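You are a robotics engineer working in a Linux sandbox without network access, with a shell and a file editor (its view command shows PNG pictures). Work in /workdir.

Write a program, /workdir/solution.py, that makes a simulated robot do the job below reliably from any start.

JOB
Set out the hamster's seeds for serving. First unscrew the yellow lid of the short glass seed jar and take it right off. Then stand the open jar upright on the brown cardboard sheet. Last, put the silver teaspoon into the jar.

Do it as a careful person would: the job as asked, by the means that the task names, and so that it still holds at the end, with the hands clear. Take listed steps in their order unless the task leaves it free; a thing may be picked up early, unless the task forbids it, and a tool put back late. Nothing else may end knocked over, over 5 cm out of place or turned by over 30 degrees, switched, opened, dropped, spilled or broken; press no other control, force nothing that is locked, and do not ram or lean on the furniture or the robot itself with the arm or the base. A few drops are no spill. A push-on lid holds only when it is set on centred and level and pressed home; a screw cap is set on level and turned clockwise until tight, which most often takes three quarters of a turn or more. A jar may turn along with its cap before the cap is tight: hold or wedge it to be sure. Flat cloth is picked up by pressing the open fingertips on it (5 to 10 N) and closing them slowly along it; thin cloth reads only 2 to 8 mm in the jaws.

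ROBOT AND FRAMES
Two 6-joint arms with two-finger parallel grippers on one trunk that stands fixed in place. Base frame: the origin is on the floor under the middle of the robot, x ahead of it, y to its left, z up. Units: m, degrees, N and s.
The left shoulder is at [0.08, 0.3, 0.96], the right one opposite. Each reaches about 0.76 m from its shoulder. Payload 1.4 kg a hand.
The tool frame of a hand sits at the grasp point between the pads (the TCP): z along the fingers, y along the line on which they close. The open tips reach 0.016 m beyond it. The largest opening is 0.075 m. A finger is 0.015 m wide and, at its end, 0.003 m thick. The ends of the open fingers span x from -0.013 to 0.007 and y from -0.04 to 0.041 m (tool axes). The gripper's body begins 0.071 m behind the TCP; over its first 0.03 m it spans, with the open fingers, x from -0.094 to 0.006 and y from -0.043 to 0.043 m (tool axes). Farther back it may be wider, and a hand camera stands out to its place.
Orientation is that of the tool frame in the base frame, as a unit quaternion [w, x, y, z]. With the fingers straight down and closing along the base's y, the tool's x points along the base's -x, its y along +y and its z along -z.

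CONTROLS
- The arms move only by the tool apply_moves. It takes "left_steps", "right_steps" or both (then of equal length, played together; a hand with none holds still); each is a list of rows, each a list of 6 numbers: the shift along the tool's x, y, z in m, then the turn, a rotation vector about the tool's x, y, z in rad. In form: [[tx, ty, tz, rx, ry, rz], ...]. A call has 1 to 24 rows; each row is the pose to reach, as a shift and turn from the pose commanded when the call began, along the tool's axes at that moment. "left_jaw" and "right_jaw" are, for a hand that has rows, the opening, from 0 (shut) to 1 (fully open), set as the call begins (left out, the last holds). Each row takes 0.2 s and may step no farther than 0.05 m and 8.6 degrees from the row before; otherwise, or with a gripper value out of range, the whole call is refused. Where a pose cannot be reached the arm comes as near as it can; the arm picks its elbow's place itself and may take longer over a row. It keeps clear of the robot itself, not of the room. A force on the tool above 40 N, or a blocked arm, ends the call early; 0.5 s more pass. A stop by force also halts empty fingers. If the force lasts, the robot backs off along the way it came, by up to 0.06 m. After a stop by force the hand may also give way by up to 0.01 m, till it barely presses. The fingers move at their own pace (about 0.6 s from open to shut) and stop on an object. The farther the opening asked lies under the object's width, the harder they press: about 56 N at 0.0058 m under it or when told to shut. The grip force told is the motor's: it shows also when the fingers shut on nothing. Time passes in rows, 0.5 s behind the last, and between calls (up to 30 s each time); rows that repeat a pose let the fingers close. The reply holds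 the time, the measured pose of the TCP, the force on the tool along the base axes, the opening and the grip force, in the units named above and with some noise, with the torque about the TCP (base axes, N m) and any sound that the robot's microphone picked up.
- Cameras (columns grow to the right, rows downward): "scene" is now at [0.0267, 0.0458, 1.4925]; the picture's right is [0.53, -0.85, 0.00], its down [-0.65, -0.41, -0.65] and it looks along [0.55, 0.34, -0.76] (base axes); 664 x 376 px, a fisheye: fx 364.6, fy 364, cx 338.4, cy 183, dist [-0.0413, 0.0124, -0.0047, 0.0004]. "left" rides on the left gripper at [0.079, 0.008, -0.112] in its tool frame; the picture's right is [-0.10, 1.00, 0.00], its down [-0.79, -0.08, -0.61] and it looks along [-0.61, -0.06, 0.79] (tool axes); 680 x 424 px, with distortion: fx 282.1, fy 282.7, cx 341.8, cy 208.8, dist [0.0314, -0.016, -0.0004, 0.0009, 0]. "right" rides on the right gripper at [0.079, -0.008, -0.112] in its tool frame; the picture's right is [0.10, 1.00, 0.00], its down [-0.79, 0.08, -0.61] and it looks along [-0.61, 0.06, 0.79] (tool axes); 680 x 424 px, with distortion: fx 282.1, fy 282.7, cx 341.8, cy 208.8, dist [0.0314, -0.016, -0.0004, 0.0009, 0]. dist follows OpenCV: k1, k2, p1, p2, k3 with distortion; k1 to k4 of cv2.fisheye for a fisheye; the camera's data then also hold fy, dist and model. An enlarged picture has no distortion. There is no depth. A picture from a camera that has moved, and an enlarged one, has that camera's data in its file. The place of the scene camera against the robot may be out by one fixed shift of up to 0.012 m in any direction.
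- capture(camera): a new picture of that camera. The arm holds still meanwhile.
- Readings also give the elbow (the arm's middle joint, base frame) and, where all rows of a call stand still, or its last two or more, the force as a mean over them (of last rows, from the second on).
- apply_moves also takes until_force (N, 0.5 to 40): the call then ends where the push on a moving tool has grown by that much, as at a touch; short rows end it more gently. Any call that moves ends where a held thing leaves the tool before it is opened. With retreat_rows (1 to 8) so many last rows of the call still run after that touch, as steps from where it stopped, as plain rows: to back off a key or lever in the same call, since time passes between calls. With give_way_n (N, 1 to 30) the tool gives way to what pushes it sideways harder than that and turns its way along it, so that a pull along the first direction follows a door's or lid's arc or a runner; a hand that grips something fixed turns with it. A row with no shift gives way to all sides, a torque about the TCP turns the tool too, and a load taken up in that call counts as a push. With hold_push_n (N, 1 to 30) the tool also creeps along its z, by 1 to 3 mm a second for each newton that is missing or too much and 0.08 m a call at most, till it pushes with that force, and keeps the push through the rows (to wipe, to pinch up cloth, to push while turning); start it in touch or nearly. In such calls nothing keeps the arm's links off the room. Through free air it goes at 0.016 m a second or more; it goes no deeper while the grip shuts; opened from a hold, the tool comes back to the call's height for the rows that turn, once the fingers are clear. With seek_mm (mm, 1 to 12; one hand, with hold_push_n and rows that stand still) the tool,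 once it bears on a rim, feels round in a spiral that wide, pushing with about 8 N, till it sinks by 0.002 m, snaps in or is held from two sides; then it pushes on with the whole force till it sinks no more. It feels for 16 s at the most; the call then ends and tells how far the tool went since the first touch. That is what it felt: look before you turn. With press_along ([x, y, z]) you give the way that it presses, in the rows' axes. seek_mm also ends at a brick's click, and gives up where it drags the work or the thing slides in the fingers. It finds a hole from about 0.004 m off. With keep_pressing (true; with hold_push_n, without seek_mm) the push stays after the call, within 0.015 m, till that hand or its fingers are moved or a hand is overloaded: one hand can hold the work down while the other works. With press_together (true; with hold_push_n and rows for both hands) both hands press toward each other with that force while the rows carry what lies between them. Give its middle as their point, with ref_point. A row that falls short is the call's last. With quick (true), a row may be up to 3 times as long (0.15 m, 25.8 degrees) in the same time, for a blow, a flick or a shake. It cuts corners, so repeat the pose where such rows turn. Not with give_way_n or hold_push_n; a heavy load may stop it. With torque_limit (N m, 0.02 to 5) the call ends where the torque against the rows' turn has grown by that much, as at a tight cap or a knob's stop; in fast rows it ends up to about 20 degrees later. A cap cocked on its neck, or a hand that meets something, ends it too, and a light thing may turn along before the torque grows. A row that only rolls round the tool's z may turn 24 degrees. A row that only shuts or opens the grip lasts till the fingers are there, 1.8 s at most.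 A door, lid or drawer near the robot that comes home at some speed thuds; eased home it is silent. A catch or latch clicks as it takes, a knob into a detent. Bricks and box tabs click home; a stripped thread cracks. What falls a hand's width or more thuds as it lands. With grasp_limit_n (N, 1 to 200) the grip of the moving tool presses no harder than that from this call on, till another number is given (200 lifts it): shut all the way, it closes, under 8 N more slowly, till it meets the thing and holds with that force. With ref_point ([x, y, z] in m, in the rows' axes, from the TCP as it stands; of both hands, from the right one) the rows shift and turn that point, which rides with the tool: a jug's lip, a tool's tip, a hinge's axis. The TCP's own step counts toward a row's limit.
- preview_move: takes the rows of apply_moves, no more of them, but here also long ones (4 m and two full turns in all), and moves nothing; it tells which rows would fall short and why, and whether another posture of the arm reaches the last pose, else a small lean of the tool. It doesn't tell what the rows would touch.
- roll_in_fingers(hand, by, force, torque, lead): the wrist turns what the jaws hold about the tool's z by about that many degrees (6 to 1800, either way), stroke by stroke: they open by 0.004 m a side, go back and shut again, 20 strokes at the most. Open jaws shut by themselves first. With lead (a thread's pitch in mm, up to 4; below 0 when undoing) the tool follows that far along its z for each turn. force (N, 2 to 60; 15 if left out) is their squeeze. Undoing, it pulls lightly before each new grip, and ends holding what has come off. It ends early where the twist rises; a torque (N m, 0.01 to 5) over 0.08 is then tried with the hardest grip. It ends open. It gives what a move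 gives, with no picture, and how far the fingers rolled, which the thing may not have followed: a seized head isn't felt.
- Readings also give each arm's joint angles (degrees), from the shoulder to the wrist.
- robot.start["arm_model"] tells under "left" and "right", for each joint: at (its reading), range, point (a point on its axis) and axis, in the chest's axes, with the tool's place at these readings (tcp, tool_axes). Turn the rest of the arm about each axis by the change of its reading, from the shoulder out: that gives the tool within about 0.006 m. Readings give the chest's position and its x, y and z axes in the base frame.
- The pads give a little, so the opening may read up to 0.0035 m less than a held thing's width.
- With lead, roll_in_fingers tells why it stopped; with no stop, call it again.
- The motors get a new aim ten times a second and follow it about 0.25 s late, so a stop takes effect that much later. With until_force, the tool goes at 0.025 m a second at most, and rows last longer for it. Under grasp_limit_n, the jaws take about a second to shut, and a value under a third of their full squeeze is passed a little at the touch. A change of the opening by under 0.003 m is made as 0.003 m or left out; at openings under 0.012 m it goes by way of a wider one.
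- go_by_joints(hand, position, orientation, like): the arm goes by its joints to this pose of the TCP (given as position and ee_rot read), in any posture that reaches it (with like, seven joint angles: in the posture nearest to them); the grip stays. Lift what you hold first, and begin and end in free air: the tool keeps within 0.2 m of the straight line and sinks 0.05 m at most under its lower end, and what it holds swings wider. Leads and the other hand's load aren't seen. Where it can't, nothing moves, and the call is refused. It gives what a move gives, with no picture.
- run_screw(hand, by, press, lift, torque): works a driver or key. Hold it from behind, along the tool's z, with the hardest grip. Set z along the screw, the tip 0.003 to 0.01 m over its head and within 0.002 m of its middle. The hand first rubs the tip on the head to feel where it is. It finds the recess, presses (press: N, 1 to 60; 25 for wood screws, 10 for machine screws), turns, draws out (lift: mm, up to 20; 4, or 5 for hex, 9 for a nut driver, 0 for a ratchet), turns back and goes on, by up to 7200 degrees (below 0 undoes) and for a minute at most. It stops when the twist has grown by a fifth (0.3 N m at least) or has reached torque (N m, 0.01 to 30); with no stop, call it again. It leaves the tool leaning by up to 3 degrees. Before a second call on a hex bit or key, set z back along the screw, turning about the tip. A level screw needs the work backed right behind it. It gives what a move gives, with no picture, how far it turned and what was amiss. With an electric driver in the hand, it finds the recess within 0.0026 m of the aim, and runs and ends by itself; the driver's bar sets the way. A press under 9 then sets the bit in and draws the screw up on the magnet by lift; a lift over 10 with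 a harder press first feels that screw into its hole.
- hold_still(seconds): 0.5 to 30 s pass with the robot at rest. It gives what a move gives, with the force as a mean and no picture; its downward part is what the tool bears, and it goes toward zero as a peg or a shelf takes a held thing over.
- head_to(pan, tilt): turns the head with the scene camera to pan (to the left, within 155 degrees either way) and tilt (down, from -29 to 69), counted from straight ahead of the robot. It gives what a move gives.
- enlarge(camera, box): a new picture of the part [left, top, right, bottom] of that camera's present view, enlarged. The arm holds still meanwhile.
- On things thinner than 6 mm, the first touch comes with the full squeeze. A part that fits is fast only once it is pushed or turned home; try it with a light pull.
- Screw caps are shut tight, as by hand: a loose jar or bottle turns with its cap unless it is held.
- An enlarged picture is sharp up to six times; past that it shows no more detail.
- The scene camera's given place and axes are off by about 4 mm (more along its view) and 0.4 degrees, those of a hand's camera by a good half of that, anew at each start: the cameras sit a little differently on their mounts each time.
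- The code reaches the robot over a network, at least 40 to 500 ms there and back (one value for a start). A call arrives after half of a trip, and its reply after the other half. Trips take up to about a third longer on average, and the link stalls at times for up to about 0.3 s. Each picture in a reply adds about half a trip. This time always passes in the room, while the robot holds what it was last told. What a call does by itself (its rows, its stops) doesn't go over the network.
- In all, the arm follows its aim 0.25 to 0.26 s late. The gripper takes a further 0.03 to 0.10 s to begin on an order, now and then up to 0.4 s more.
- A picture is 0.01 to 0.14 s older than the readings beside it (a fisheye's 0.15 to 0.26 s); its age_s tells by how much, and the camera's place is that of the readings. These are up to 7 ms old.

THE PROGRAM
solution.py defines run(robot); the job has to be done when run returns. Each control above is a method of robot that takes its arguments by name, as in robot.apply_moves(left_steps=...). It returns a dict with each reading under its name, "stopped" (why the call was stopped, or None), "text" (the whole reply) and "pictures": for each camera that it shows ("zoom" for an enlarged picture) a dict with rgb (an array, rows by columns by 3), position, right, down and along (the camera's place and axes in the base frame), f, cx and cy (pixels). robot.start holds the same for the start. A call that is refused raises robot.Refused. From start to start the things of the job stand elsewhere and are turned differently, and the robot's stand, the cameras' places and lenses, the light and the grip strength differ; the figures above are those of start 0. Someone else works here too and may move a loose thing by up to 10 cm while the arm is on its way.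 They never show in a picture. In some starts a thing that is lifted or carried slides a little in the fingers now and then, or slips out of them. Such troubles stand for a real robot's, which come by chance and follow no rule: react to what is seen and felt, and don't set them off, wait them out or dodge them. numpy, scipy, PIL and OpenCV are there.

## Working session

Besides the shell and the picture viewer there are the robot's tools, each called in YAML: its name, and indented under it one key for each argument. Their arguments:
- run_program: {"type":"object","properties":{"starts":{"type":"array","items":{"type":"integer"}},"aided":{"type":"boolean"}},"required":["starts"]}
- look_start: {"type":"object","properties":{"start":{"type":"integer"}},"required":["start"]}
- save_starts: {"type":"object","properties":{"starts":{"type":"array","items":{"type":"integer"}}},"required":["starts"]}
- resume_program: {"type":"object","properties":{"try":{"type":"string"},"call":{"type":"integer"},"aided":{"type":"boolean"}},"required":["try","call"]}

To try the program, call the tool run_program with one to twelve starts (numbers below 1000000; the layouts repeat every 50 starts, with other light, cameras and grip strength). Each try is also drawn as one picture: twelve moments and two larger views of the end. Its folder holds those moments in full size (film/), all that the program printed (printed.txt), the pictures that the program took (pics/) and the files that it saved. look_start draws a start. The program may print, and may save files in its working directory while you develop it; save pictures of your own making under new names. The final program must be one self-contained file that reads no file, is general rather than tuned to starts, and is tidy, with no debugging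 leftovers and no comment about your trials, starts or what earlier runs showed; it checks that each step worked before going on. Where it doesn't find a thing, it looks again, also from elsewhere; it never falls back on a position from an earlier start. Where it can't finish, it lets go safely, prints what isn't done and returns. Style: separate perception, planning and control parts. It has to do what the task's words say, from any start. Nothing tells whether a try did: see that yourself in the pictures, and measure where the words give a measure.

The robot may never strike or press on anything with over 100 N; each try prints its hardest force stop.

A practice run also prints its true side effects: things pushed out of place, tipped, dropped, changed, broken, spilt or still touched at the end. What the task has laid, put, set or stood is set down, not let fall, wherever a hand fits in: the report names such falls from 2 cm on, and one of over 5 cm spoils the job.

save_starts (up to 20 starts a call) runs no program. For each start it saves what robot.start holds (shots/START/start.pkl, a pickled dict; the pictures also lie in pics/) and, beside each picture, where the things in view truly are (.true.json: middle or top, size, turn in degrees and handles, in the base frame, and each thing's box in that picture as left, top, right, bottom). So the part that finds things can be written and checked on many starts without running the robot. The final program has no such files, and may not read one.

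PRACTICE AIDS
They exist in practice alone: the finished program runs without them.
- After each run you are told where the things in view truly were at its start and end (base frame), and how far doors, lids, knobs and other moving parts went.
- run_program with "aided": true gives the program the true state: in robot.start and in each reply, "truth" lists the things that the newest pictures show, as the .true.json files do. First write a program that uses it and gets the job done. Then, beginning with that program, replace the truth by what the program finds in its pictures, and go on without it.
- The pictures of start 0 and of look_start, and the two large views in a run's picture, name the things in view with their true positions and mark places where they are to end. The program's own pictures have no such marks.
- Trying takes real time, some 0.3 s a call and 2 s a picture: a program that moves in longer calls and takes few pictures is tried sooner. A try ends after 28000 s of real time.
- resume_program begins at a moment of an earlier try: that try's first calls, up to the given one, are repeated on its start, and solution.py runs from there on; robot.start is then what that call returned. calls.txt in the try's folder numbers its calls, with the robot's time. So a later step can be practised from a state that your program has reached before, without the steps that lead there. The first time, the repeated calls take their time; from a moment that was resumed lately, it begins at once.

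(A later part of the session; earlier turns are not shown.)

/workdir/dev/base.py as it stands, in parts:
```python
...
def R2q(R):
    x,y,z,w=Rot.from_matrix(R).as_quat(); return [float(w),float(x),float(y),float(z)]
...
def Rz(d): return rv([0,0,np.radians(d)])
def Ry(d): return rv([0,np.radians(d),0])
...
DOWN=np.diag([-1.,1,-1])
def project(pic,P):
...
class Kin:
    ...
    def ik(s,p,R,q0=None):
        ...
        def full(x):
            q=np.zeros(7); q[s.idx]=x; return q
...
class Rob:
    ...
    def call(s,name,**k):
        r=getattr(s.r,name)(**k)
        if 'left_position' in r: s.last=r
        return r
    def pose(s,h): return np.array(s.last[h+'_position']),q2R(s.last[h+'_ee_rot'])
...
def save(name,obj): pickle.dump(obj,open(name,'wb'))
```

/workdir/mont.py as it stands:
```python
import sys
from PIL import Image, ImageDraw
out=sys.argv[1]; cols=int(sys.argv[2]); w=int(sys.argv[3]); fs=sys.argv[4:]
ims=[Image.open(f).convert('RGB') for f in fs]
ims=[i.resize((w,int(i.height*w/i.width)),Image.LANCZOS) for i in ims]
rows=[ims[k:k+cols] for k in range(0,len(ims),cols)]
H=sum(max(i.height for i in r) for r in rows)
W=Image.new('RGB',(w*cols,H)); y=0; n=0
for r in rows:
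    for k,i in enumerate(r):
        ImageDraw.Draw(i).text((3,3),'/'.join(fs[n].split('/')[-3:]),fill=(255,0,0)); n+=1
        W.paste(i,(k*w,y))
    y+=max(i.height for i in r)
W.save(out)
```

View /tmp/a.png

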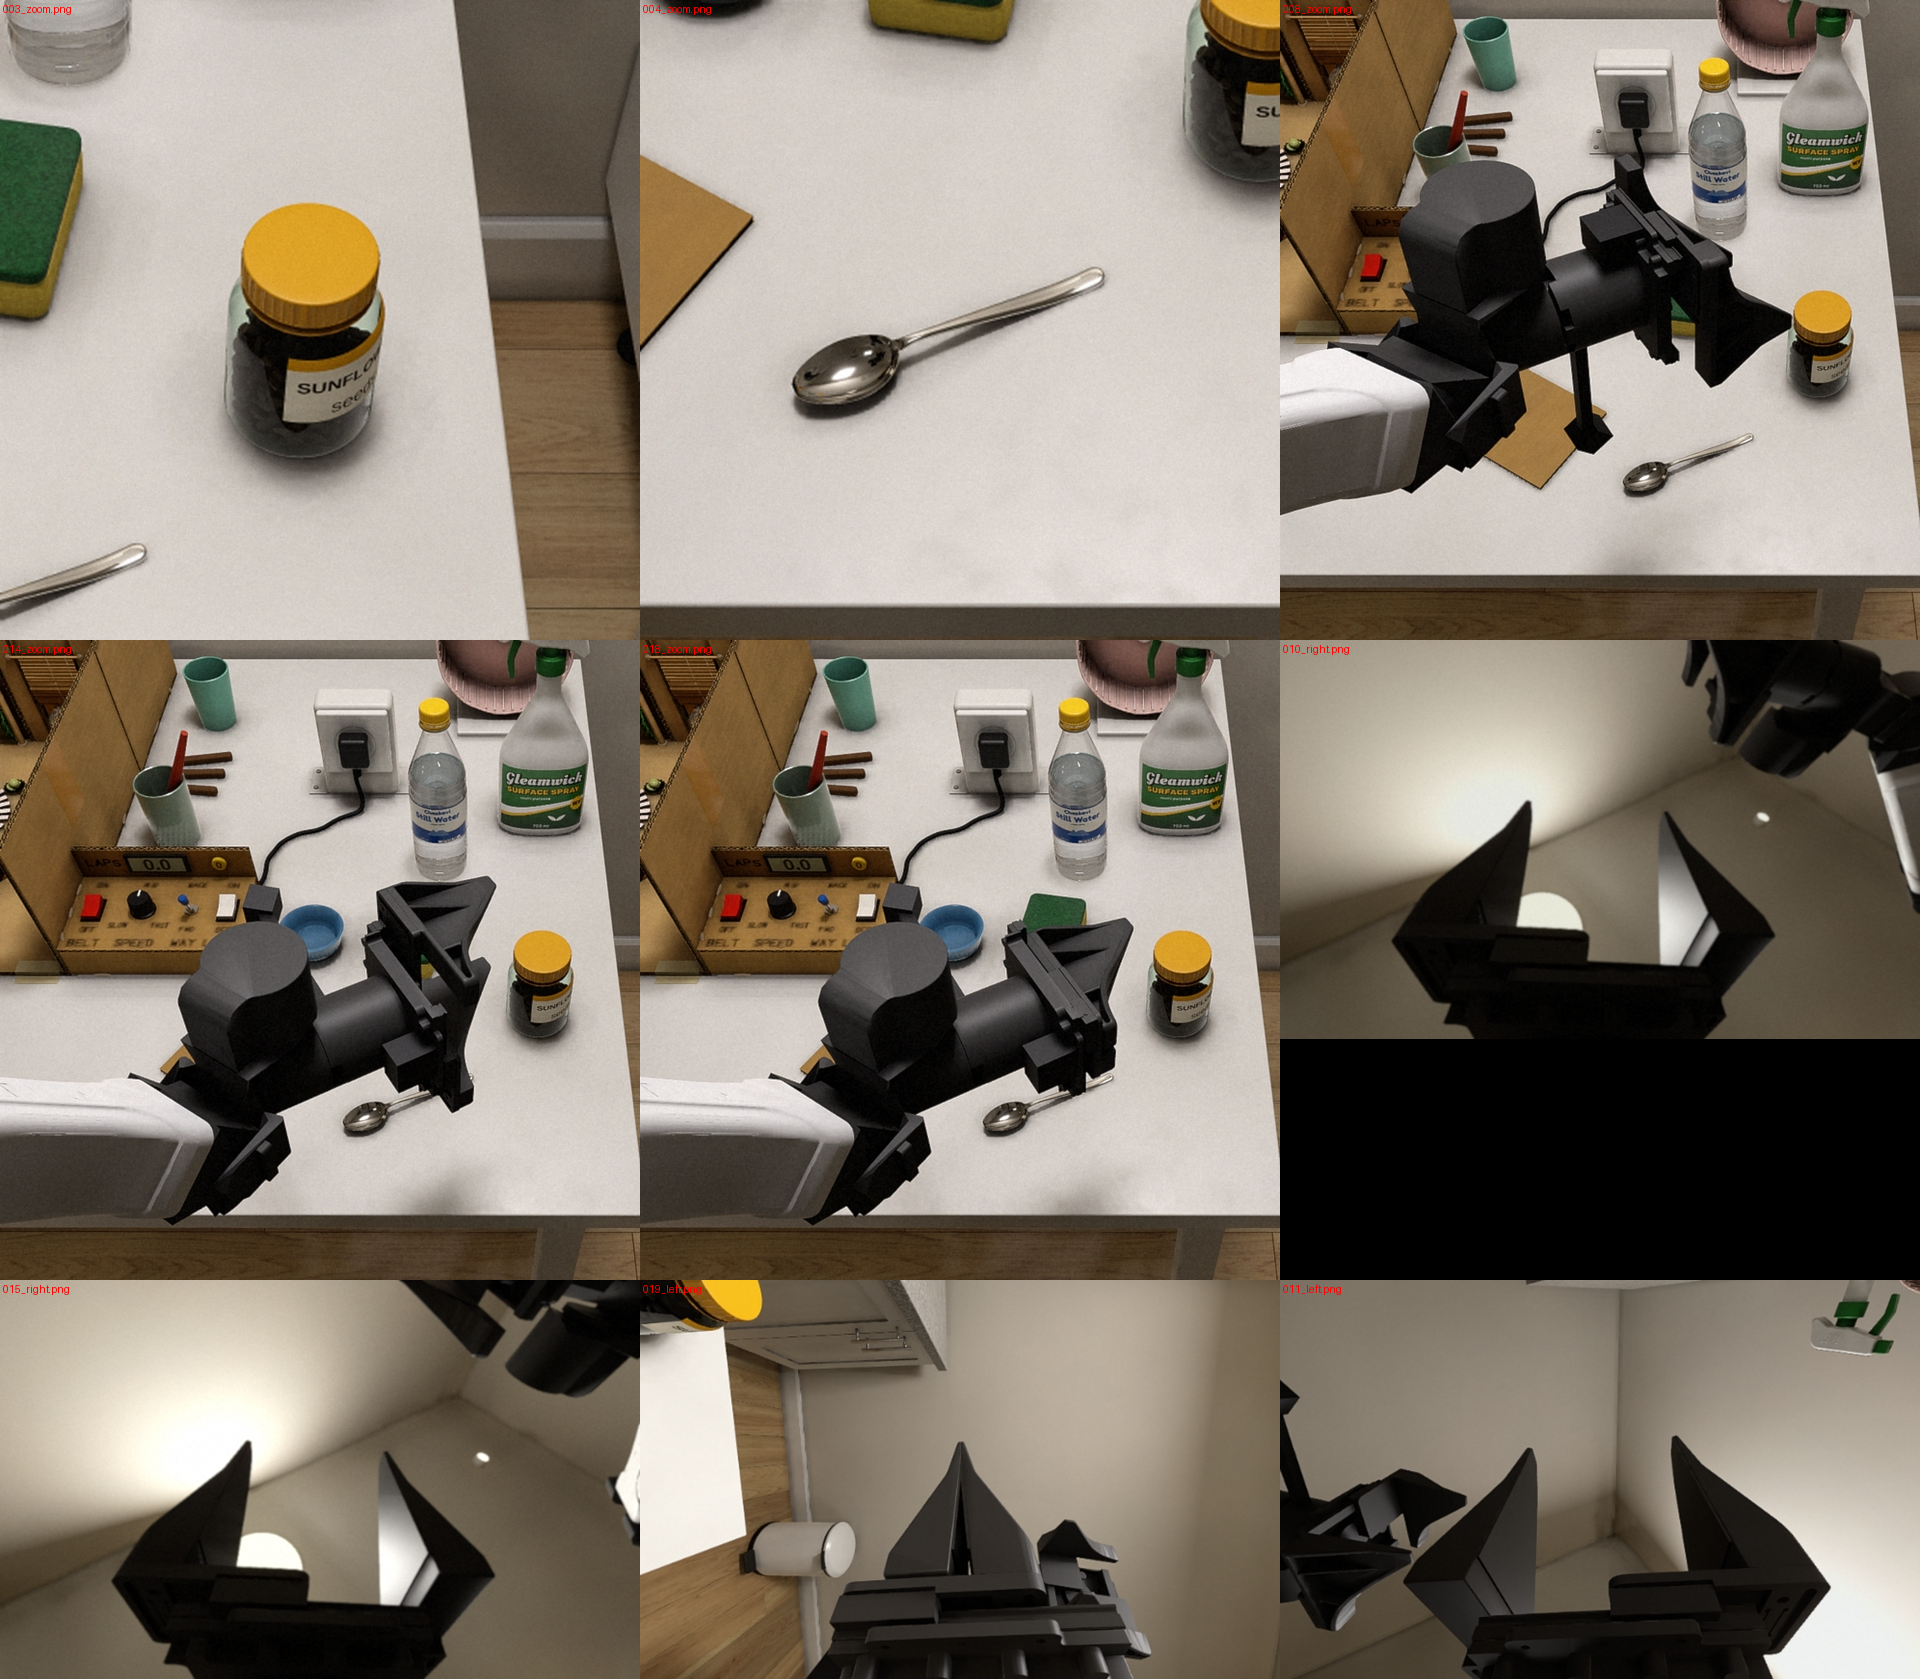

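View /workdir/runs/004_start0/film.png

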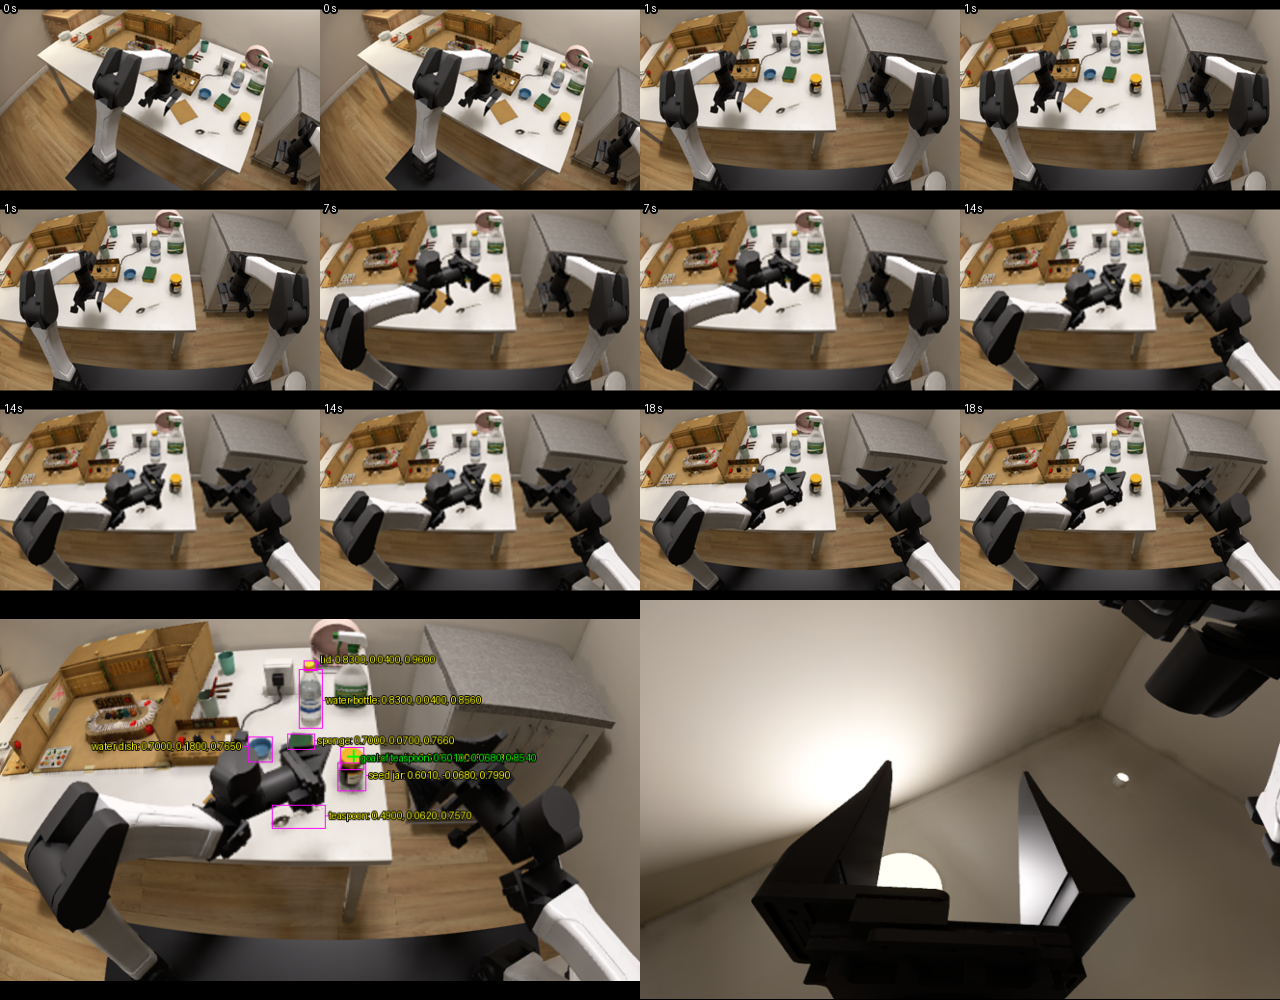

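```bash
cd /workdir; cat >> dev/base.py <<'E'
def rays(pic,uv):
    uv=np.atleast_2d(np.asarray(uv,float)); m=pic.get('model'); fy=pic.get('fy',pic['f'])
    K=np.array([[pic['f'],0,pic['cx']],[0,fy,pic['cy']],[0,0,1]])
    if m=='fisheye': n=cv2.fisheye.undistortPoints(uv[:,None],K,np.array(pic['dist']))[:,0]
    elif m=='radial': n=cv2.undistortPoints(uv[:,None],K,np.array(pic['dist']))[:,0]
    else: n=(uv-K[:2,2])/[pic['f'],fy]
    d=n[:,:1]*pic['right']+n[:,1:]*pic['down']+pic['along']
    return d/np.linalg.norm(d,axis=1,keepdims=True)
def onplane(pic,uv,z):
    d=rays(pic,uv); return pic['position']+d*((z-pic['position'][2])/d[:,2:])
def tool(heading,pitch,roll=0):
    return Rz(heading)@Ry(pitch-90)@DOWN@Rz(roll)
E
cat > /tmp/t.py <<'E'
import sys,json; sys.path.insert(0,'dev')
from base import *
for s in [0,2,7,15,20,22]:
    d=pickle.load(open(f'shots/{s}/start.pkl','rb')); pic=d['pictures']['scene']
    X,Y=np.meshgrid(np.arange(0.25,0.8,0.002),np.arange(-0.35,0.45,0.002),indexing='ij')
    uv=project(pic,np.stack([X.ravel(),Y.ravel(),np.full(X.size,0.75)],1)).astype(np.float32).reshape(*X.shape,2)
    im=cv2.remap(pic['rgb'],uv[...,0],uv[...,1],cv2.INTER_LINEAR).astype(float)
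    g=im.min(2); w=g>0.7*np.percentile(g,90)
    T={t['name']:t for t in json.load(open(f'shots/{s}/pics/000_scene.true.json'))['things']}
    fx=np.median([X[np.argmax(w[:,j]),j] for j in range(130,230)]); fy=np.median([Y[i,np.argmax(w[i])] for i in range(100,200)])
    print(s,round(fx,3),round(fy,3),T['water dish']['centre'])
d=pickle.load(open('shots/0/start.pkl','rb'))
K={h:Kin(d['arm_model'][h],np.array(d['chest position'])) for h in ['left','right']}
print('right top-down')
for p in [(0.47,-0.09),(0.48,-0.09),(0.47,-0.14),(0.42,-0.05),(0.37,0.0),(0.37,-0.18)]:
    for z in [0.846,0.88]:
        print(p,z,[ (r,*[int(round(v)) for v in (lambda o:(o[0][3],o[0][4],o[1]))(K['right'].ik(np.array([*p,z]),tool(30,90,r)))]) for r in (-90,-45,0,45,90)])
print('left hold')
for p in [(0.47,-0.09),(0.47,-0.14),(0.42,-0.05),(0.42,-0.14),(0.37,0.0),(0.37,-0.18)]:
    for th in [0,10,15]:
        print(p,th,[ (h,*[int(round(v)) for v in (lambda o:(o[0][4],o[0][5],o[0][6],o[1]))(K['left'].ik(np.array([*p,0.775]),tool(h,th),[40,60,0,100,-70,90,0]))]) for h in (-40,-25,-10,5)])
E
python3 /tmp/t.py
```

```text
0 0.366 -0.15 [0.7, 0.18, 0.765]
2 0.426 -0.216 [0.75, 0.13, 0.765]
7 0.316 -0.212 [0.65, 0.13, 0.765]
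15 0.378 -0.246 [0.7, 0.08, 0.765]
20 0.412 -0.15 [0.75, 0.18, 0.765]
22 0.318 -0.258 [0.65, 0.08, 0.765]
right top-down
(0.47, -0.09) 0.846 [(-90, 69, 64, 0), (-45, 52, 72, 0), (0, 42, 76, 0), (45, 50, 73, 0), (90, 67, 65, 0)]
(0.47, -0.09) 0.88 [(-90, 63, 71, 0), (-45, 45, 79, 0), (0, 31, 86, 0), (45, 42, 80, 0), (90, 61, 72, 0)]
(0.48, -0.09) 0.846 [(-90, 65, 66, 0), (-45, 46, 75, 0), (0, 33, 81, 0), (45, 43, 76, 0), (90, 62, 67, 0)]
(0.48, -0.09) 0.88 [(-90, 59, 73, 0), (-45, 37, 83, 0), (0, 25, 88, 3), (45, 33, 85, 0), (90, 56, 74, 0)]
(0.47, -0.14) 0.846 [(-90, 79, 60, 0), (-45, 65, 66, 0), (0, 57, 70, 0), (45, 61, 68, 0), (90, 74, 62, 0)]
(0.47, -0.14) 0.88 [(-90, 75, 66, 0), (-45, 60, 72, 0), (0, 50, 77, 0), (45, 55, 75, 0), (90, 69, 69, 0)]
(0.42, -0.05) 0.846 [(-90, 76, 61, 0), (-45, 63, 67, 0), (0, 58, 69, 0), (45, 65, 66, 0), (90, 79, 60, 0)]
(0.42, -0.05) 0.88 [(-90, 71, 68, 0), (-45, 57, 74, 0), (0, 51, 76, 0), (45, 60, 73, 0), (90, 74, 66, 0)]
(0.37, 0.0) 0.846 [(-90, 76, 61, 0), (-45, 64, 66, 0), (0, 62, 67, 0), (45, 71, 63, 0), (90, 84, 58, 0)]
(0.37, 0.0) 0.88 [(-90, 71, 68, 0), (-45, 59, 73, 0), (0, 56, 74, 0), (45, 66, 70, 0), (90, 80, 64, 0)]
(0.37, -0.18) 0.846 [(-90, 113, 47, 0), (-45, 105, 50, 0), (0, 100, 52, 0), (45, 102, 51, 0), (90, 110, 48, 0)]
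(0.37, -0.18) 0.88 [(-90, 109, 55, 0), (-45, 100, 57, 0), (0, 96, 58, 0), (45, 98, 58, 0), (90, 105, 56, 0)]
left hold
(0.47, -0.09) 0 [(-40, -88, 95, 0, 3), (-25, -87, 116, 0, 0), (-10, -81, 136, 0, 0), (5, -74, 154, 0, 0)]
(0.47, -0.09) 10 [(-40, -73, 95, 1, 0), (-25, -69, 115, 5, 0), (-10, -61, 134, 10, 0), (5, -46, 151, 19, 0)]
(0.47, -0.09) 15 [(-40, -64, 95, 1, 0), (-25, -60, 114, 7, 0), (-10, -51, 132, 14, 0), (5, -33, 149, 26, 0)]
(0.47, -0.14) 0 [(-40, -81, 100, 0, 0), (-25, -78, 120, 0, 0), (-10, -72, 139, 0, 0), (5, -63, 157, 0, 0)]
(0.47, -0.14) 10 [(-40, -65, 99, 2, 0), (-25, -61, 119, 6, 0), (-10, -52, 137, 11, 0), (5, -34, 154, 21, 0)]
(0.47, -0.14) 15 [(-40, -56, 99, 2, 0), (-25, -52, 118, 8, 0), (-10, -41, 135, 16, 0), (5, -20, 151, 29, 0)]
(0.42, -0.05) 0 [(-40, -88, 97, 1, 27), (-25, -88, 119, 3, 21), (-10, -88, 139, 3, 9), (5, -87, 157, 0, 0)]
(0.42, -0.05) 10 [(-40, -85, 96, 1, 0), (-25, -82, 117, 5, 0), (-10, -72, 137, 11, 0), (5, -55, 154, 21, 0)]
(0.42, -0.05) 15 [(-40, -76, 96, 2, 0), (-25, -72, 116, 7, 0), (-10, -61, 135, 15, 0), (5, -42, 151, 29, 0)]
(0.42, -0.14) 0 [(-40, -88, 105, 0, 0), (-25, -84, 126, 0, 0), (-10, -77, 145, 0, 0), (5, -69, 162, 0, 0)]
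(0.42, -0.14) 10 [(-40, -71, 105, 3, 0), (-25, -66, 124, 7, 0), (-10, -55, 142, 13, 0), (5, -33, 158, 26, 0)]
(0.42, -0.14) 15 [(-40, -62, 104, 4, 0), (-25, -56, 123, 10, 0), (-10, -43, 140, 19, 0), (5, -18, 155, 35, 0)]
(0.37, 0.0) 0 [(-40, -88, 98, 2, 51), (-25, -88, 123, 6, 43), (-10, -88, 144, 9, 28), (5, -88, 161, 8, 11)]
(0.37, 0.0) 10 [(-40, -88, 97, 2, 20), (-25, -88, 119, 7, 12), (-10, -86, 139, 12, 0), (5, -65, 157, 24, 0)]
(0.37, 0.0) 15 [(-40, -88, 96, 2, 4), (-25, -86, 118, 8, 0), (-10, -73, 137, 17, 0), (5, -50, 153, 32, 0)]
(0.37, -0.18) 0 [(-40, -86, 114, 0, 0), (-25, -81, 134, 0, 0), (-10, -73, 152, 0, 0), (5, -64, 169, 0, 0)]
(0.37, -0.18) 10 [(-40, -69, 113, 4, 0), (-25, -61, 132, 9, 0), (-10, -47, 149, 17, 0), (5, -14, 164, 38, 0)]
(0.37, -0.18) 15 [(-40, -59, 112, 6, 0), (-25, -51, 131, 13, 0), (-10, -34, 147, 24, 0), (5, 1, 160, 48, 0)]
```

```bash
cd /workdir; cat > dev/e2.py <<'E'
def run(robot):
    b=Rob(robot); rng=np.random.default_rng(1)
    T={t['name']:t for t in robot.start['truth']}
    K={h:Kin(robot.start['arm_model'][h],np.array(robot.start['chest position'])) for h in ['left','right']}
    log=[]
    b.call('head_to',pan=0,tilt=58)
    pic=b.call('capture',camera='scene')['pictures']['scene']
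    uv=project(pic,[[0.3,0.4,.75],[0.3,-.3,.75],[.8,.4,.75],[.8,-.3,.75]])
    z=b.call('enlarge',camera='scene',box=[int(v) for v in (*uv.min(0),*uv.max(0))])['pictures']['zoom']
    log.append(dict(hand='scene',pic=z,raw=pic))
    card=np.array(T['cardboard offcut']['centre']); jar=np.array(T['seed jar lid']['centre'])
    for h in ['left','right']:
        k=K[h]; home=b.pose(h); n=0; q0=k.at
        while n<14:
            tgt=card+(jar-card)*rng.uniform(0.2,0.6)
            dirn=np.degrees(np.arctan2(*(tgt-k.pt[0])[1::-1]))
            R=tool(dirn+rng.uniform(-50,50),rng.uniform(15,90),rng.uniform(-1,1)**3*100)
            look=R@np.array([-0.33,0,0.94]); dist=rng.uniform(0.3,0.45)
            cam=tgt-look*dist; p=cam-R@np.array([0.079,0,-0.112])
            if p[2]<0.9 or cam[2]<0.89 or (p+R@[-.094,0,-.07])[2]<0.9: continue
            if (h=='left' and p[1]<-0.05) or (h=='right' and p[1]>0.1) or p[0]<0.27: continue
            q,e=k.ik(p,R,[0,30,0,90,0,90,0])
            if e>0.5 or np.min((np.minimum(q-k.rng[:,0],k.rng[:,1]-q))[k.idx])<6: continue
            try: r=b.call('go_by_joints',hand=h,position=list(p),orientation=R2q(R),like=list(q))
            except robot.Refused as ex: print('refused',ex); continue
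            if n==0: print(r['text'])
            r=b.call('hold_still',seconds=0.5)
            pic=b.call('capture',camera=h)['pictures'][h]
            log.append(dict(hand=h,pic=pic,q=r[h+'_joint angles'],p=r[h+'_position'],rot=r[h+'_ee_rot'],want=(p,R,q),F=r[h+'_contact_force']))
            print(h,np.round(np.array(r[h+'_joint angles'])-q,1),np.round(q),(np.array(r[h+'_position'])-p)*1000,r[h+'_contact_force']); n+=1
        b.call('go_by_joints',hand=h,position=list(home[0]+[-.08,0.08*np.sign(home[0][1]),0.05]),orientation=R2q(home[1]))
    save('log.pkl',dict(log=log,truth=T,start={k:v for k,v in robot.start.items() if k!='pictures'}))
E
cat dev/base.py dev/e2.py > solution.py
```

```text
(no output)
```

run_program:
  starts: [14,7,27]
  aided: true

```text
start 14: the program ran to its end; ended at 100 s after 89 calls; force stops 0; side effects: none; picture: runs/005_start14/film.png
truly, at the start (base frame, m): seed jar middle [0.537, -0.095, 0.799], turned -6.0 degrees; cardboard offcut middle [0.459, 0.119, 0.752], turned -30.0 degrees; teaspoon middle [0.431, -0.132, 0.757], turned 63.0 degrees; seed jar lid middle [0.537, -0.095, 0.844], turned -6.0 degrees; direction lever middle [0.654, 0.261, 0.814], turned to -24.0 degrees (shut -24.0, open 24.0); speed dial middle [0.662, 0.313, 0.802], turned to 0.0 degrees (shut -120.0, open 120.0); belt switch middle [0.662, 0.368, 0.798], turned to -11.0 degrees (shut -11.0, open 11.0); lantern switch middle [0.662, 0.22, 0.798], turned to -11.0 degrees (shut -11.0, open 11.0); water dish middle [0.65, 0.13, 0.765], turned -90.0 degrees; sponge middle [0.65, 0.02, 0.766]; dusting brush middle [0.83, 0.302, 0.831], turned -91.0 degrees; brush pot middle [0.83, 0.32, 0.793], turned -90.0 degrees
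truly, at the end (base frame, m): seed jar middle [0.537, -0.095, 0.799], turned -6.0 degrees; cardboard offcut middle [0.459, 0.119, 0.752], turned -30.0 degrees; teaspoon middle [0.431, -0.132, 0.757], turned 63.0 degrees; seed jar lid middle [0.537, -0.095, 0.844], turned -6.0 degrees; belt switch middle [0.662, 0.368, 0.798], turned to -11.0 degrees (shut -11.0, open 11.0); speed dial middle [0.662, 0.313, 0.802], turned to 0.0 degrees (shut -120.0, open 120.0); direction lever middle [0.654, 0.261, 0.814], turned to -24.0 degrees (shut -24.0, open 24.0); lantern switch middle [0.662, 0.22, 0.798], turned to -11.0 degrees (shut -11.0, open 11.0); lap reset button middle [0.714, 0.234, 0.814], slid to -0.0 (shut 0.0, open 0.002)
truly, parts that move: direction lever turns from -24 (shut) to 24 (open) degrees: -24 at the start, -24 to -24 on the way, -24 at the end; speed dial turns from -120 (shut) to 120 (open) degrees: 0 at the start, 0 to 0 on the way, 0 at the end; belt switch turns from -11 (shut) to 11 (open) degrees: -11 at the start, -11 to -11 on the way, -11 at the end; lantern switch turns from -11 (shut) to 11 (open) degrees: -11 at the start, -11 to -11 on the way, -11 at the end; lap reset button slides from 0 (shut) to 2 (open) mm: -0 at the start, -0 to -0 on the way, -0 at the end; spray bottle trigger turns from 0 (shut) to 20 (open) degrees: -0 at the start, -0 to -0 on the way, -0 at the end
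.9, -1.6, -0.9]
time_s: 52.4
left_position: [0.3161, 0.3773, 0.9359]
left_ee_rot: [0.002, 0.008, 1.0, -0.001]
left_contact_force: [-2.7, -1.4, -1.6]
left_torque: [0.0, -0.04, -0.04]
left_grip_width: 0.0749
left_finger_force: 0.0
left_joint angles: [-14.4, 8.9, 0.0, 105.1, 66.0, 89.8, -15.3]
left_elbow: [0.1189, 0.3151, 1.221]
right_position: [0.4721, -0.1126, 0.9799]
right_ee_rot: [0.171, -0.625, 0.742, 0.17]
right_contact_force: [-8.3, -1.6, -3.9]
right_torque: [0.01, -0.08, -0.02]
right_grip_width: 0.0749
right_finger_force: 0.1
right_joint angles: [19.8, 35.6, 0.0, 57.9, 74.0, 64.9, -57.6]
right_elbow: [0.223, -0.2411, 1.1748]
chest position: [0.0, -0.0002, 0.9601]
chest axes: [[1.0, 0.0001, 0.0], [-0.0001, 1.0, 0.0], [0.0, 0.0, 1.0]]
head pan, tilt: [-0.1, 58.1]
right [ 0.1 -0.7  0.   0.4 -0.5  0.5  0.3] [ 20.  36.   0.  57.  74.  64. -58.] [ 0.3635 -0.4084  2.3999] [-6.1, -2.3, -2.6]
right [-0.1  0.7  0.  -0.2  0.3 -0.3 -0.2] [42. 15.  0. 88. 51. 99. 17.] [ 0.0299  0.0003 -3.626 ] [2.5, 1.6, 1.1]
right [ 0.2  0.6  0.  -0.6  0.2  0.5  0.2] [ 24.   5.   0. 129.   1.  73.  -2.] [ 1.8599  1.3344 -1.563 ] [3.4, 1.2, 0.1]
right [-0.1 -0.4  0.   0.2  0.2 -0.2  0.3] [ 48.   7.   0. 117.  20. 104. -23.] [-1.1866 -0.9702  0.4774] [-1.3, -2.8, -0.5]
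right [-0.  -0.8  0.   0.8 -0.7  0.3  0.3] [ 18.  32.   0.  72.  62.  58. -49.] [-0.1751 -0.6013  1.7281] [-5.2, -0.6, -1.3]
right [-0.2  0.5  0.  -0.5  0.6 -0.1 -0.1] [ 41. -18.   0. 128.  29.  88.  74.] [ 0.6859 -0.7458 -1.0628] [1.9, 1.7, 1.3]
right [-0.1 -0.9  0.   0.8 -0.3 -0.5  0.2] [ 61.  29.   0.  87.  47. 130.  69.] [-1.1964 -1.0126  1.8187] [-1.3, -4.8, -0.2]
right [ 0.3  0.7  0.  -0.6  0.7  0.3  0.4] [ 53.  -4.   0. 141.  -4. 108.  58.] [-0.419   1.7246 -1.9966] [1.1, 4.1, 0.1]
right [ 0.2 -0.6  0.   0.2  0.1  0.3  0.1] [ 29.  35.   0.  73.  55.  67. -97.] [-0.6671 -0.4213  3.473 ] [-3.0, -1.7, -1.0]
right [-0.  -0.2  0.   0.1  0.3 -0.1 -0.3] [ 50.  36.   0.  69.  58. 112.  50.] [-1.1398 -1.183   0.522 ] [-1.0, -1.3, 0.0]
right [ 0.2  0.5  0.   0.  -0.1  0.4  0.4] [ 39.  33.   0.  62.  68.  96. -46.] [ 0.188   0.5444 -4.3734] [-0.6, 0.2, -1.2]
right [ 0.3  0.9  0.  -0.8  0.7  0.3 -0.3] [ 37.   6.   0. 108.  33.  86.  -7.] [ 0.3267  1.4442 -1.988 ] [3.5, 3.2, 0.9]
right [-0.1 -0.8  0.   0.8 -0.7  0.2  0.3] [ 16.  34.   0.  81.  48.  53. -32.] [ 0.5056 -1.1493  2.7896] [-5.1, -1.3, -1.2]
right [ 0.2  0.2  0.  -0.4  0.4 -0.1 -0.3] [ 36.  13.   0.  95.  43.  86. -20.] [-0.6665  1.019   0.599 ] [2.0, 1.7, 2.1]

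start 7: the program ran to its end; ended at 113 s after 89 calls; force stops 0; side effects: none; picture: runs/005_start7/film.png
truly, at the start (base frame, m): seed jar middle [0.398, -0.063, 0.799], turned 118.0 degrees; cardboard offcut middle [0.497, 0.162, 0.752], turned 16.0 degrees; teaspoon middle [0.485, -0.071, 0.757], turned -102.0 degrees; seed jar lid middle [0.398, -0.063, 0.844], turned 118.0 degrees; direction lever middle [0.654, 0.261, 0.814], turned to -24.0 degrees (shut -24.0, open 24.0); speed dial middle [0.662, 0.313, 0.802], turned to 0.0 degrees (shut -120.0, open 120.0); belt switch middle [0.662, 0.368, 0.798], turned to -11.0 degrees (shut -11.0, open 11.0); lantern switch middle [0.662, 0.22, 0.798], turned to -11.0 degrees (shut -11.0, open 11.0); water dish middle [0.65, 0.13, 0.765], turned -90.0 degrees; lap reset button middle [0.714, 0.234, 0.814], slid to -0.0 (shut 0.0, open 0.002); sponge middle [0.65, 0.02, 0.766]; dusting brush middle [0.83, 0.302, 0.831], turned -91.0 degrees; brush pot middle [0.83, 0.32, 0.793], turned -90.0 degrees; red mini plate middle [0.747, 0.571, 0.808], turned -82.0 degrees
truly, at the end (base frame, m): seed jar middle [0.398, -0.063, 0.799], turned 118.0 degrees; cardboard offcut middle [0.497, 0.162, 0.752], turned 16.0 degrees; teaspoon middle [0.485, -0.071, 0.757], turned -102.0 degrees; seed jar lid middle [0.398, -0.063, 0.844], turned 118.0 degrees; belt switch middle [0.662, 0.368, 0.798], turned to -11.0 degrees (shut -11.0, open 11.0); speed dial middle [0.662, 0.313, 0.802], turned to 0.0 degrees (shut -120.0, open 120.0); direction lever middle [0.654, 0.261, 0.814], turned to -24.0 degrees (shut -24.0, open 24.0); lantern switch middle [0.662, 0.22, 0.798], turned to -11.0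 degrees (shut -11.0, open 11.0); lap reset button middle [0.714, 0.234, 0.814], slid to -0.0 (shut 0.0, open 0.002); water dish middle [0.65, 0.13, 0.765], turned -90.0 degrees
truly, parts that move: direction lever turns from -24 (shut) to 24 (open) degrees: -24 at the start, -24 to -24 on the way, -24 at the end; speed dial turns from -120 (shut) to 120 (open) degrees: 0 at the start, 0 to 0 on the way, 0 at the end; belt switch turns from -11 (shut) to 11 (open) degrees: -11 at the start, -11 to -11 on the way, -11 at the end; lantern switch turns from -11 (shut) to 11 (open) degrees: -11 at the start, -11 to -11 on the way, -11 at the end; lap reset button slides from 0 (shut) to 2 (open) mm: -0 at the start, -0 to -0 on the way, -0 at the end; spray bottle trigger turns from 0 (shut) to 20 (open) degrees: -0 at the start, -0 to -0 on the way, -0 at the end
-24.] [-1.5567  1.017   1.537 ] [-3.1, 1.6, -1.4]
time_s: 58.1
left_position: [0.321, 0.3841, 0.9337]
left_ee_rot: [0.003, 0.004, 1.0, 0.004]
left_contact_force: [3.0, 1.1, 0.2]
left_torque: [0.0, -0.05, -0.03]
left_grip_width: 0.0749
left_finger_force: 0.1
left_joint angles: [-15.2, 10.1, 0.0, 104.1, 65.3, 90.3, -15.6]
left_elbow: [0.124, 0.3169, 1.22]
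right_position: [0.2929, -0.0409, 0.9008]
right_ee_rot: [0.372, 0.014, 0.897, 0.238]
right_contact_force: [2.0, 0.4, 1.6]
right_torque: [-0.06, 0.05, 0.06]
right_grip_width: 0.0749
right_finger_force: 0.1
right_joint angles: [49.8, -10.9, 0.0, 148.7, -8.8, 104.3, 44.7]
right_elbow: [0.0408, -0.3231, 1.2189]
chest position: [-0.0, -0.0, 0.96]
chest axes: [[1.0, 0.0, 0.0], [0.0, 1.0, 0.0], [0.0, 0.0, 1.0]]
head pan, tilt: [-0.1, 58.1]
right [-0.3  0.4  0.  -0.4  0.3 -0.7 -0.4] [ 50. -11.   0. 149.  -9. 105.  45.] [ 0.5025  0.8581 -0.9483] [2.9, 2.0, 0.1]
right [ 0.2 -0.8  0.   0.8 -0.4  0.5  0.5] [ 25.  38.   0.  54.  76.  64. -58.] [-1.9696 -0.5016  2.2999] [-6.4, -2.1, -2.7]
right [-0.1  0.6  0.  -0.5  0.2 -0.2 -0.3] [49. 12.  0. 93. 50. 99. 17.] [ 1.0803  0.8247 -1.626 ] [2.6, 3.1, 0.5]
right [-0.   0.7  0.  -0.9  0.5 -0.   0.2] [ 30.   1.   0. 133.   1.  72.  -3.] [ 2.3149  1.4834 -0.263 ] [2.5, 2.2, 0.6]
right [-0.1 -0.8  0.   0.9 -0.5 -0.3  0.4] [ 53.   8.   0. 116.  20. 104. -23.] [-1.7519 -1.2448  0.3774] [-2.7, -3.3, -1.1]
right [ 0.1 -0.7  0.   0.6 -0.4  0.6  0.4] [ 23.  38.   0.  62.  65.  58. -48.] [-0.4346 -1.2603  2.1281] [-6.1, -2.5, -2.5]
right [-0.1  0.4  0.  -0.4  0.2 -0.2 -0.1] [ 45. -13.   0. 125.  28.  88.  74.] [1.1323 0.7794 0.0372] [4.4, 2.0, 0.2]
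right [ 0.2 -1.   0.   1.  -0.4  0.3  0.5] [37. 46.  0. 43. 80. 86. 46.] [-1.8864  0.3099  3.3731] [-5.4, -3.7, -2.3]
right [-0.   0.7  0.  -0.3  0.  -0.4 -0.3] [ 67.  28.   0.  89.  46. 130.  70.] [-0.4692  0.9105 -4.1813] [2.1, 4.8, 0.3]
right [ 0.2  0.6  0.  -0.5  0.   0.3  0.2] [ 56.   1.   0. 136.  -5. 107.  57.] [ 0.6638  2.0706 -0.8966] [0.5, 2.6, -0.3]
right [ 0.1 -0.4  0.  -0.   0.2  0.3  0.2] [ 33.  41.   0.  62.  59.  67. -96.] [-0.6874 -0.0379  3.673 ] [-5.0, -2.8, -1.2]
right [-0.   1.   0.  -0.5  0.3 -0.3 -0.3] [ 55.  36.   0.  68.  58. 112.  50.] [-0.0909  0.5456 -5.578 ] [2.6, 3.5, 0.9]
right [ 0.4  1.   0.  -0.6 -0.3  0.5  0.4] [ 47.  25.   0.  74.  64.  96. -46.] [ 1.5205  3.0638 -3.3734] [2.1, 3.6, 0.6]
right [ 0.2  0.6  0.  -0.4  0.2  0.1 -0.2] [ 41.   9.   0. 105.  33.  86.  -7.] [ 0.315   0.8415 -2.488 ] [2.6, 3.3, 1.0]

start 27: the program ran to its end; ended at 81 s after 89 calls; force stops 0; side effects: none; picture: runs/005_start27/film.png
truly, at the start (base frame, m): seed jar middle [0.529, -0.156, 0.799], turned -55.0 degrees; cardboard offcut middle [0.5, 0.105, 0.752], turned 18.0 degrees; teaspoon middle [0.396, -0.164, 0.757], turned 68.0 degrees; seed jar lid middle [0.529, -0.156, 0.844], turned -55.0 degrees; belt switch middle [0.662, 0.318, 0.798], turned to -11.0 degrees (shut -11.0, open 11.0); speed dial middle [0.662, 0.263, 0.802], turned to 0.0 degrees (shut -120.0, open 120.0); direction lever middle [0.654, 0.211, 0.814], turned to -24.0 degrees (shut -24.0, open 24.0); lantern switch middle [0.662, 0.17, 0.798], turned to -11.0 degrees (shut -11.0, open 11.0); lap reset button middle [0.714, 0.184, 0.814], slid to -0.0 (shut 0.0, open 0.002); water dish middle [0.65, 0.08, 0.765], turned -90.0 degrees; sponge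 middle [0.65, -0.03, 0.766]; cardboard mini crate middle [0.704, 0.58, 0.763], turned -54.0 degrees; dusting brush middle [0.83, 0.252, 0.831], turned -91.0 degrees
truly, at the end (base frame, m): seed jar middle [0.529, -0.156, 0.799], turned -55.0 degrees; cardboard offcut middle [0.5, 0.105, 0.752], turned 18.0 degrees; teaspoon middle [0.396, -0.164, 0.757], turned 68.0 degrees; seed jar lid middle [0.529, -0.156, 0.844], turned -55.0 degrees; belt switch middle [0.662, 0.318, 0.798], turned to -11.0 degrees (shut -11.0, open 11.0); speed dial middle [0.662, 0.263, 0.802], turned to 0.0 degrees (shut -120.0, open 120.0); direction lever middle [0.654, 0.211, 0.814], turned to -24.0 degrees (shut -24.0, open 24.0); lantern switch middle [0.662, 0.17, 0.798], turned to -11.0 degrees (shut -11.0, open 11.0)
truly, parts that move: belt switch turns from -11 (shut) to 11 (open) degrees: -11 at the start, -11 to -11 on the way, -11 at the end; speed dial turns from -120 (shut) to 120 (open) degrees: 0 at the start, 0 to 0 on the way, 0 at the end; direction lever turns from -24 (shut) to 24 (open) degrees: -24 at the start, -24 to -24 on the way, -24 at the end; lantern switch turns from -11 (shut) to 11 (open) degrees: -11 at the start, -11 to -11 on the way, -11 at the end; lap reset button slides from 0 (shut) to 2 (open) mm: -0 at the start, -0 to -0 on the way, -0 at the end; spray bottle trigger turns from 0 (shut) to 20 (open) degrees: -0 at the start, -0 to -0 on the way, -0 at the end
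6] [0.6, -0.2, -2.9]
time_s: 42.6
left_position: [0.3123, 0.382, 0.9399]
left_ee_rot: [-0.01, 0.002, 1.0, 0.003]
left_contact_force: [-2.3, -0.8, -0.6]
left_torque: [0.01, -0.03, 0.03]
left_grip_width: 0.0752
left_finger_force: 0.0
left_joint angles: [-15.2, 9.3, 0.0, 103.9, 67.8, 90.5, -15.4]
left_elbow: [0.12, 0.316, 1.221]
right_position: [0.4834, -0.1429, 0.9799]
right_ee_rot: [0.176, -0.599, 0.763, 0.166]
right_contact_force: [-7.6, -1.1, -2.4]
right_torque: [-0.03, -0.05, -0.07]
right_grip_width: 0.0752
right_finger_force: 0.0
right_joint angles: [15.6, 35.5, 0.0, 58.1, 74.1, 64.6, -57.9]
right_elbow: [0.227, -0.2531, 1.1749]
chest position: [-0.0, -0.0, 0.9601]
chest axes: [[1.0, 0.0001, 0.0], [-0.0001, 1.0, 0.0], [0.0, 0.0, 1.0]]
head pan, tilt: [0.0, 57.9]
right [-0.  -0.8  0.   1.  -0.5  0.2  0. ] [ 16.  36.   0.  57.  75.  64. -58.] [-1.3821 -1.1089  1.2999] [-5.6, -0.6, -3.1]
right [-0.1  0.4  0.  -0.1 -0.2 -0.4 -0.5] [38. 14.  0. 90. 51. 99. 17.] [ 0.7569  0.6214 -2.026 ] [4.0, 2.8, 1.7]
right [ 0.2  0.6  0.  -0.6  0.5  0.6  0.4] [ 19.   3.   0. 131.   1.  72.  -3.] [ 1.3315  0.2593 -1.563 ] [3.9, 1.9, -0.4]
right [-0.1 -0.5  0.   0.5 -0.5 -0.1  0.2] [ 44.   7.   0. 117.  20. 104. -23.] [-0.4457 -0.0445  0.9774] [-1.8, -1.3, -0.6]
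right [ 0.  -0.5  0.   0.3 -0.   0.2 -0. ] [ 15.  34.   0.  70.  63.  58. -49.] [-0.7636 -0.8255  1.8281] [-5.2, -0.8, -1.4]
right [-0.2  0.4  0.  -0.6  0.5 -0.1 -0.3] [ 37. -17.   0. 127.  29.  88.  74.] [ 1.2669 -0.1222  0.3372] [3.2, 0.5, 0.6]
right [-0.1 -0.3  0.   0.1  0.3 -0.4  0.4] [ 56.  28.   0.  88.  46. 130.  69.] [-1.0763 -0.6467  1.0187] [-2.5, -3.9, -1.0]
right [ 0.2  0.6  0.  -0.6  0.2  0.3  0.4] [ 49.  -2.   0. 140.  -5. 108.  58.] [ 0.9198  2.3734 -0.1966] [1.2, 2.3, -0.9]
right [ 0.2 -0.4  0.   0.2  0.1  0.5  0.1] [ 25.  37.   0.  70.  56.  67. -97.] [-1.3538 -0.6124  2.273 ] [-6.5, -2.4, -1.7]
right [-0.   0.1  0.  -0.1  0.4 -0.2 -0. ] [ 46.  36.   0.  69.  58. 112.  50.] [-1.0366 -0.5848 -1.478 ] [-2.5, -1.5, -1.8]
right [ 0.2  0.8  0.   0.1 -0.1  0.3  0.2] [ 35.  30.   0.  66.  66.  96. -46.] [-0.1891  0.3331 -6.5734] [-1.3, -0.2, -2.2]
right [ 0.2  0.7  0.  -0.6  0.2  0.3 -0.2] [ 33.   7.   0. 107.  33.  86.  -7.] [ 1.4607  1.2547 -0.988 ] [2.9, 2.0, 1.5]
right [-0.1 -0.5  0.   0.3  0.1  0.3  0.1] [ 11.  33.   0.  82.  48.  53. -32.] [-0.6558 -1.4588  2.0896] [-5.7, -0.5, -0.6]
right [ 0.   0.3  0.  -0.9  0.2 -0.4 -0.1] [ 32.  13.   0.  95.  43.  86. -20.] [2.1896 3.1969 3.099 ] [2.9, 1.7, 2.1]
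```

```bash
cd /workdir/runs/005_start14; ls . ; ls pics | grep png | tr '\n' ' '; python3 /workdir/mont.py /tmp/a.png 4 480 $(ls pics/*_left.png | sed -n 2,9p) $(ls pics/*_right.png | sed -n 2,9p)
```

```text
calls.txt
film
film.png
log.pkl
pics
printed.txt
solution.py
000_left.png 000_right.png 000_scene.png 002_scene.png 003_zoom.png 006_left.png 010_left.png 013_left.png 017_left.png 020_left.png 024_left.png 028_left.png 031_left.png 035_left.png 038_left.png 042_left.png 046_left.png 049_left.png 053_left.png 058_right.png 061_right.png 065_right.png 068_right.png 072_right.png 075_right.png 079_right.png 083_right.png 087_right.png 090_right.png 094_right.png 097_right.png 101_right.png 104_right.png 
```

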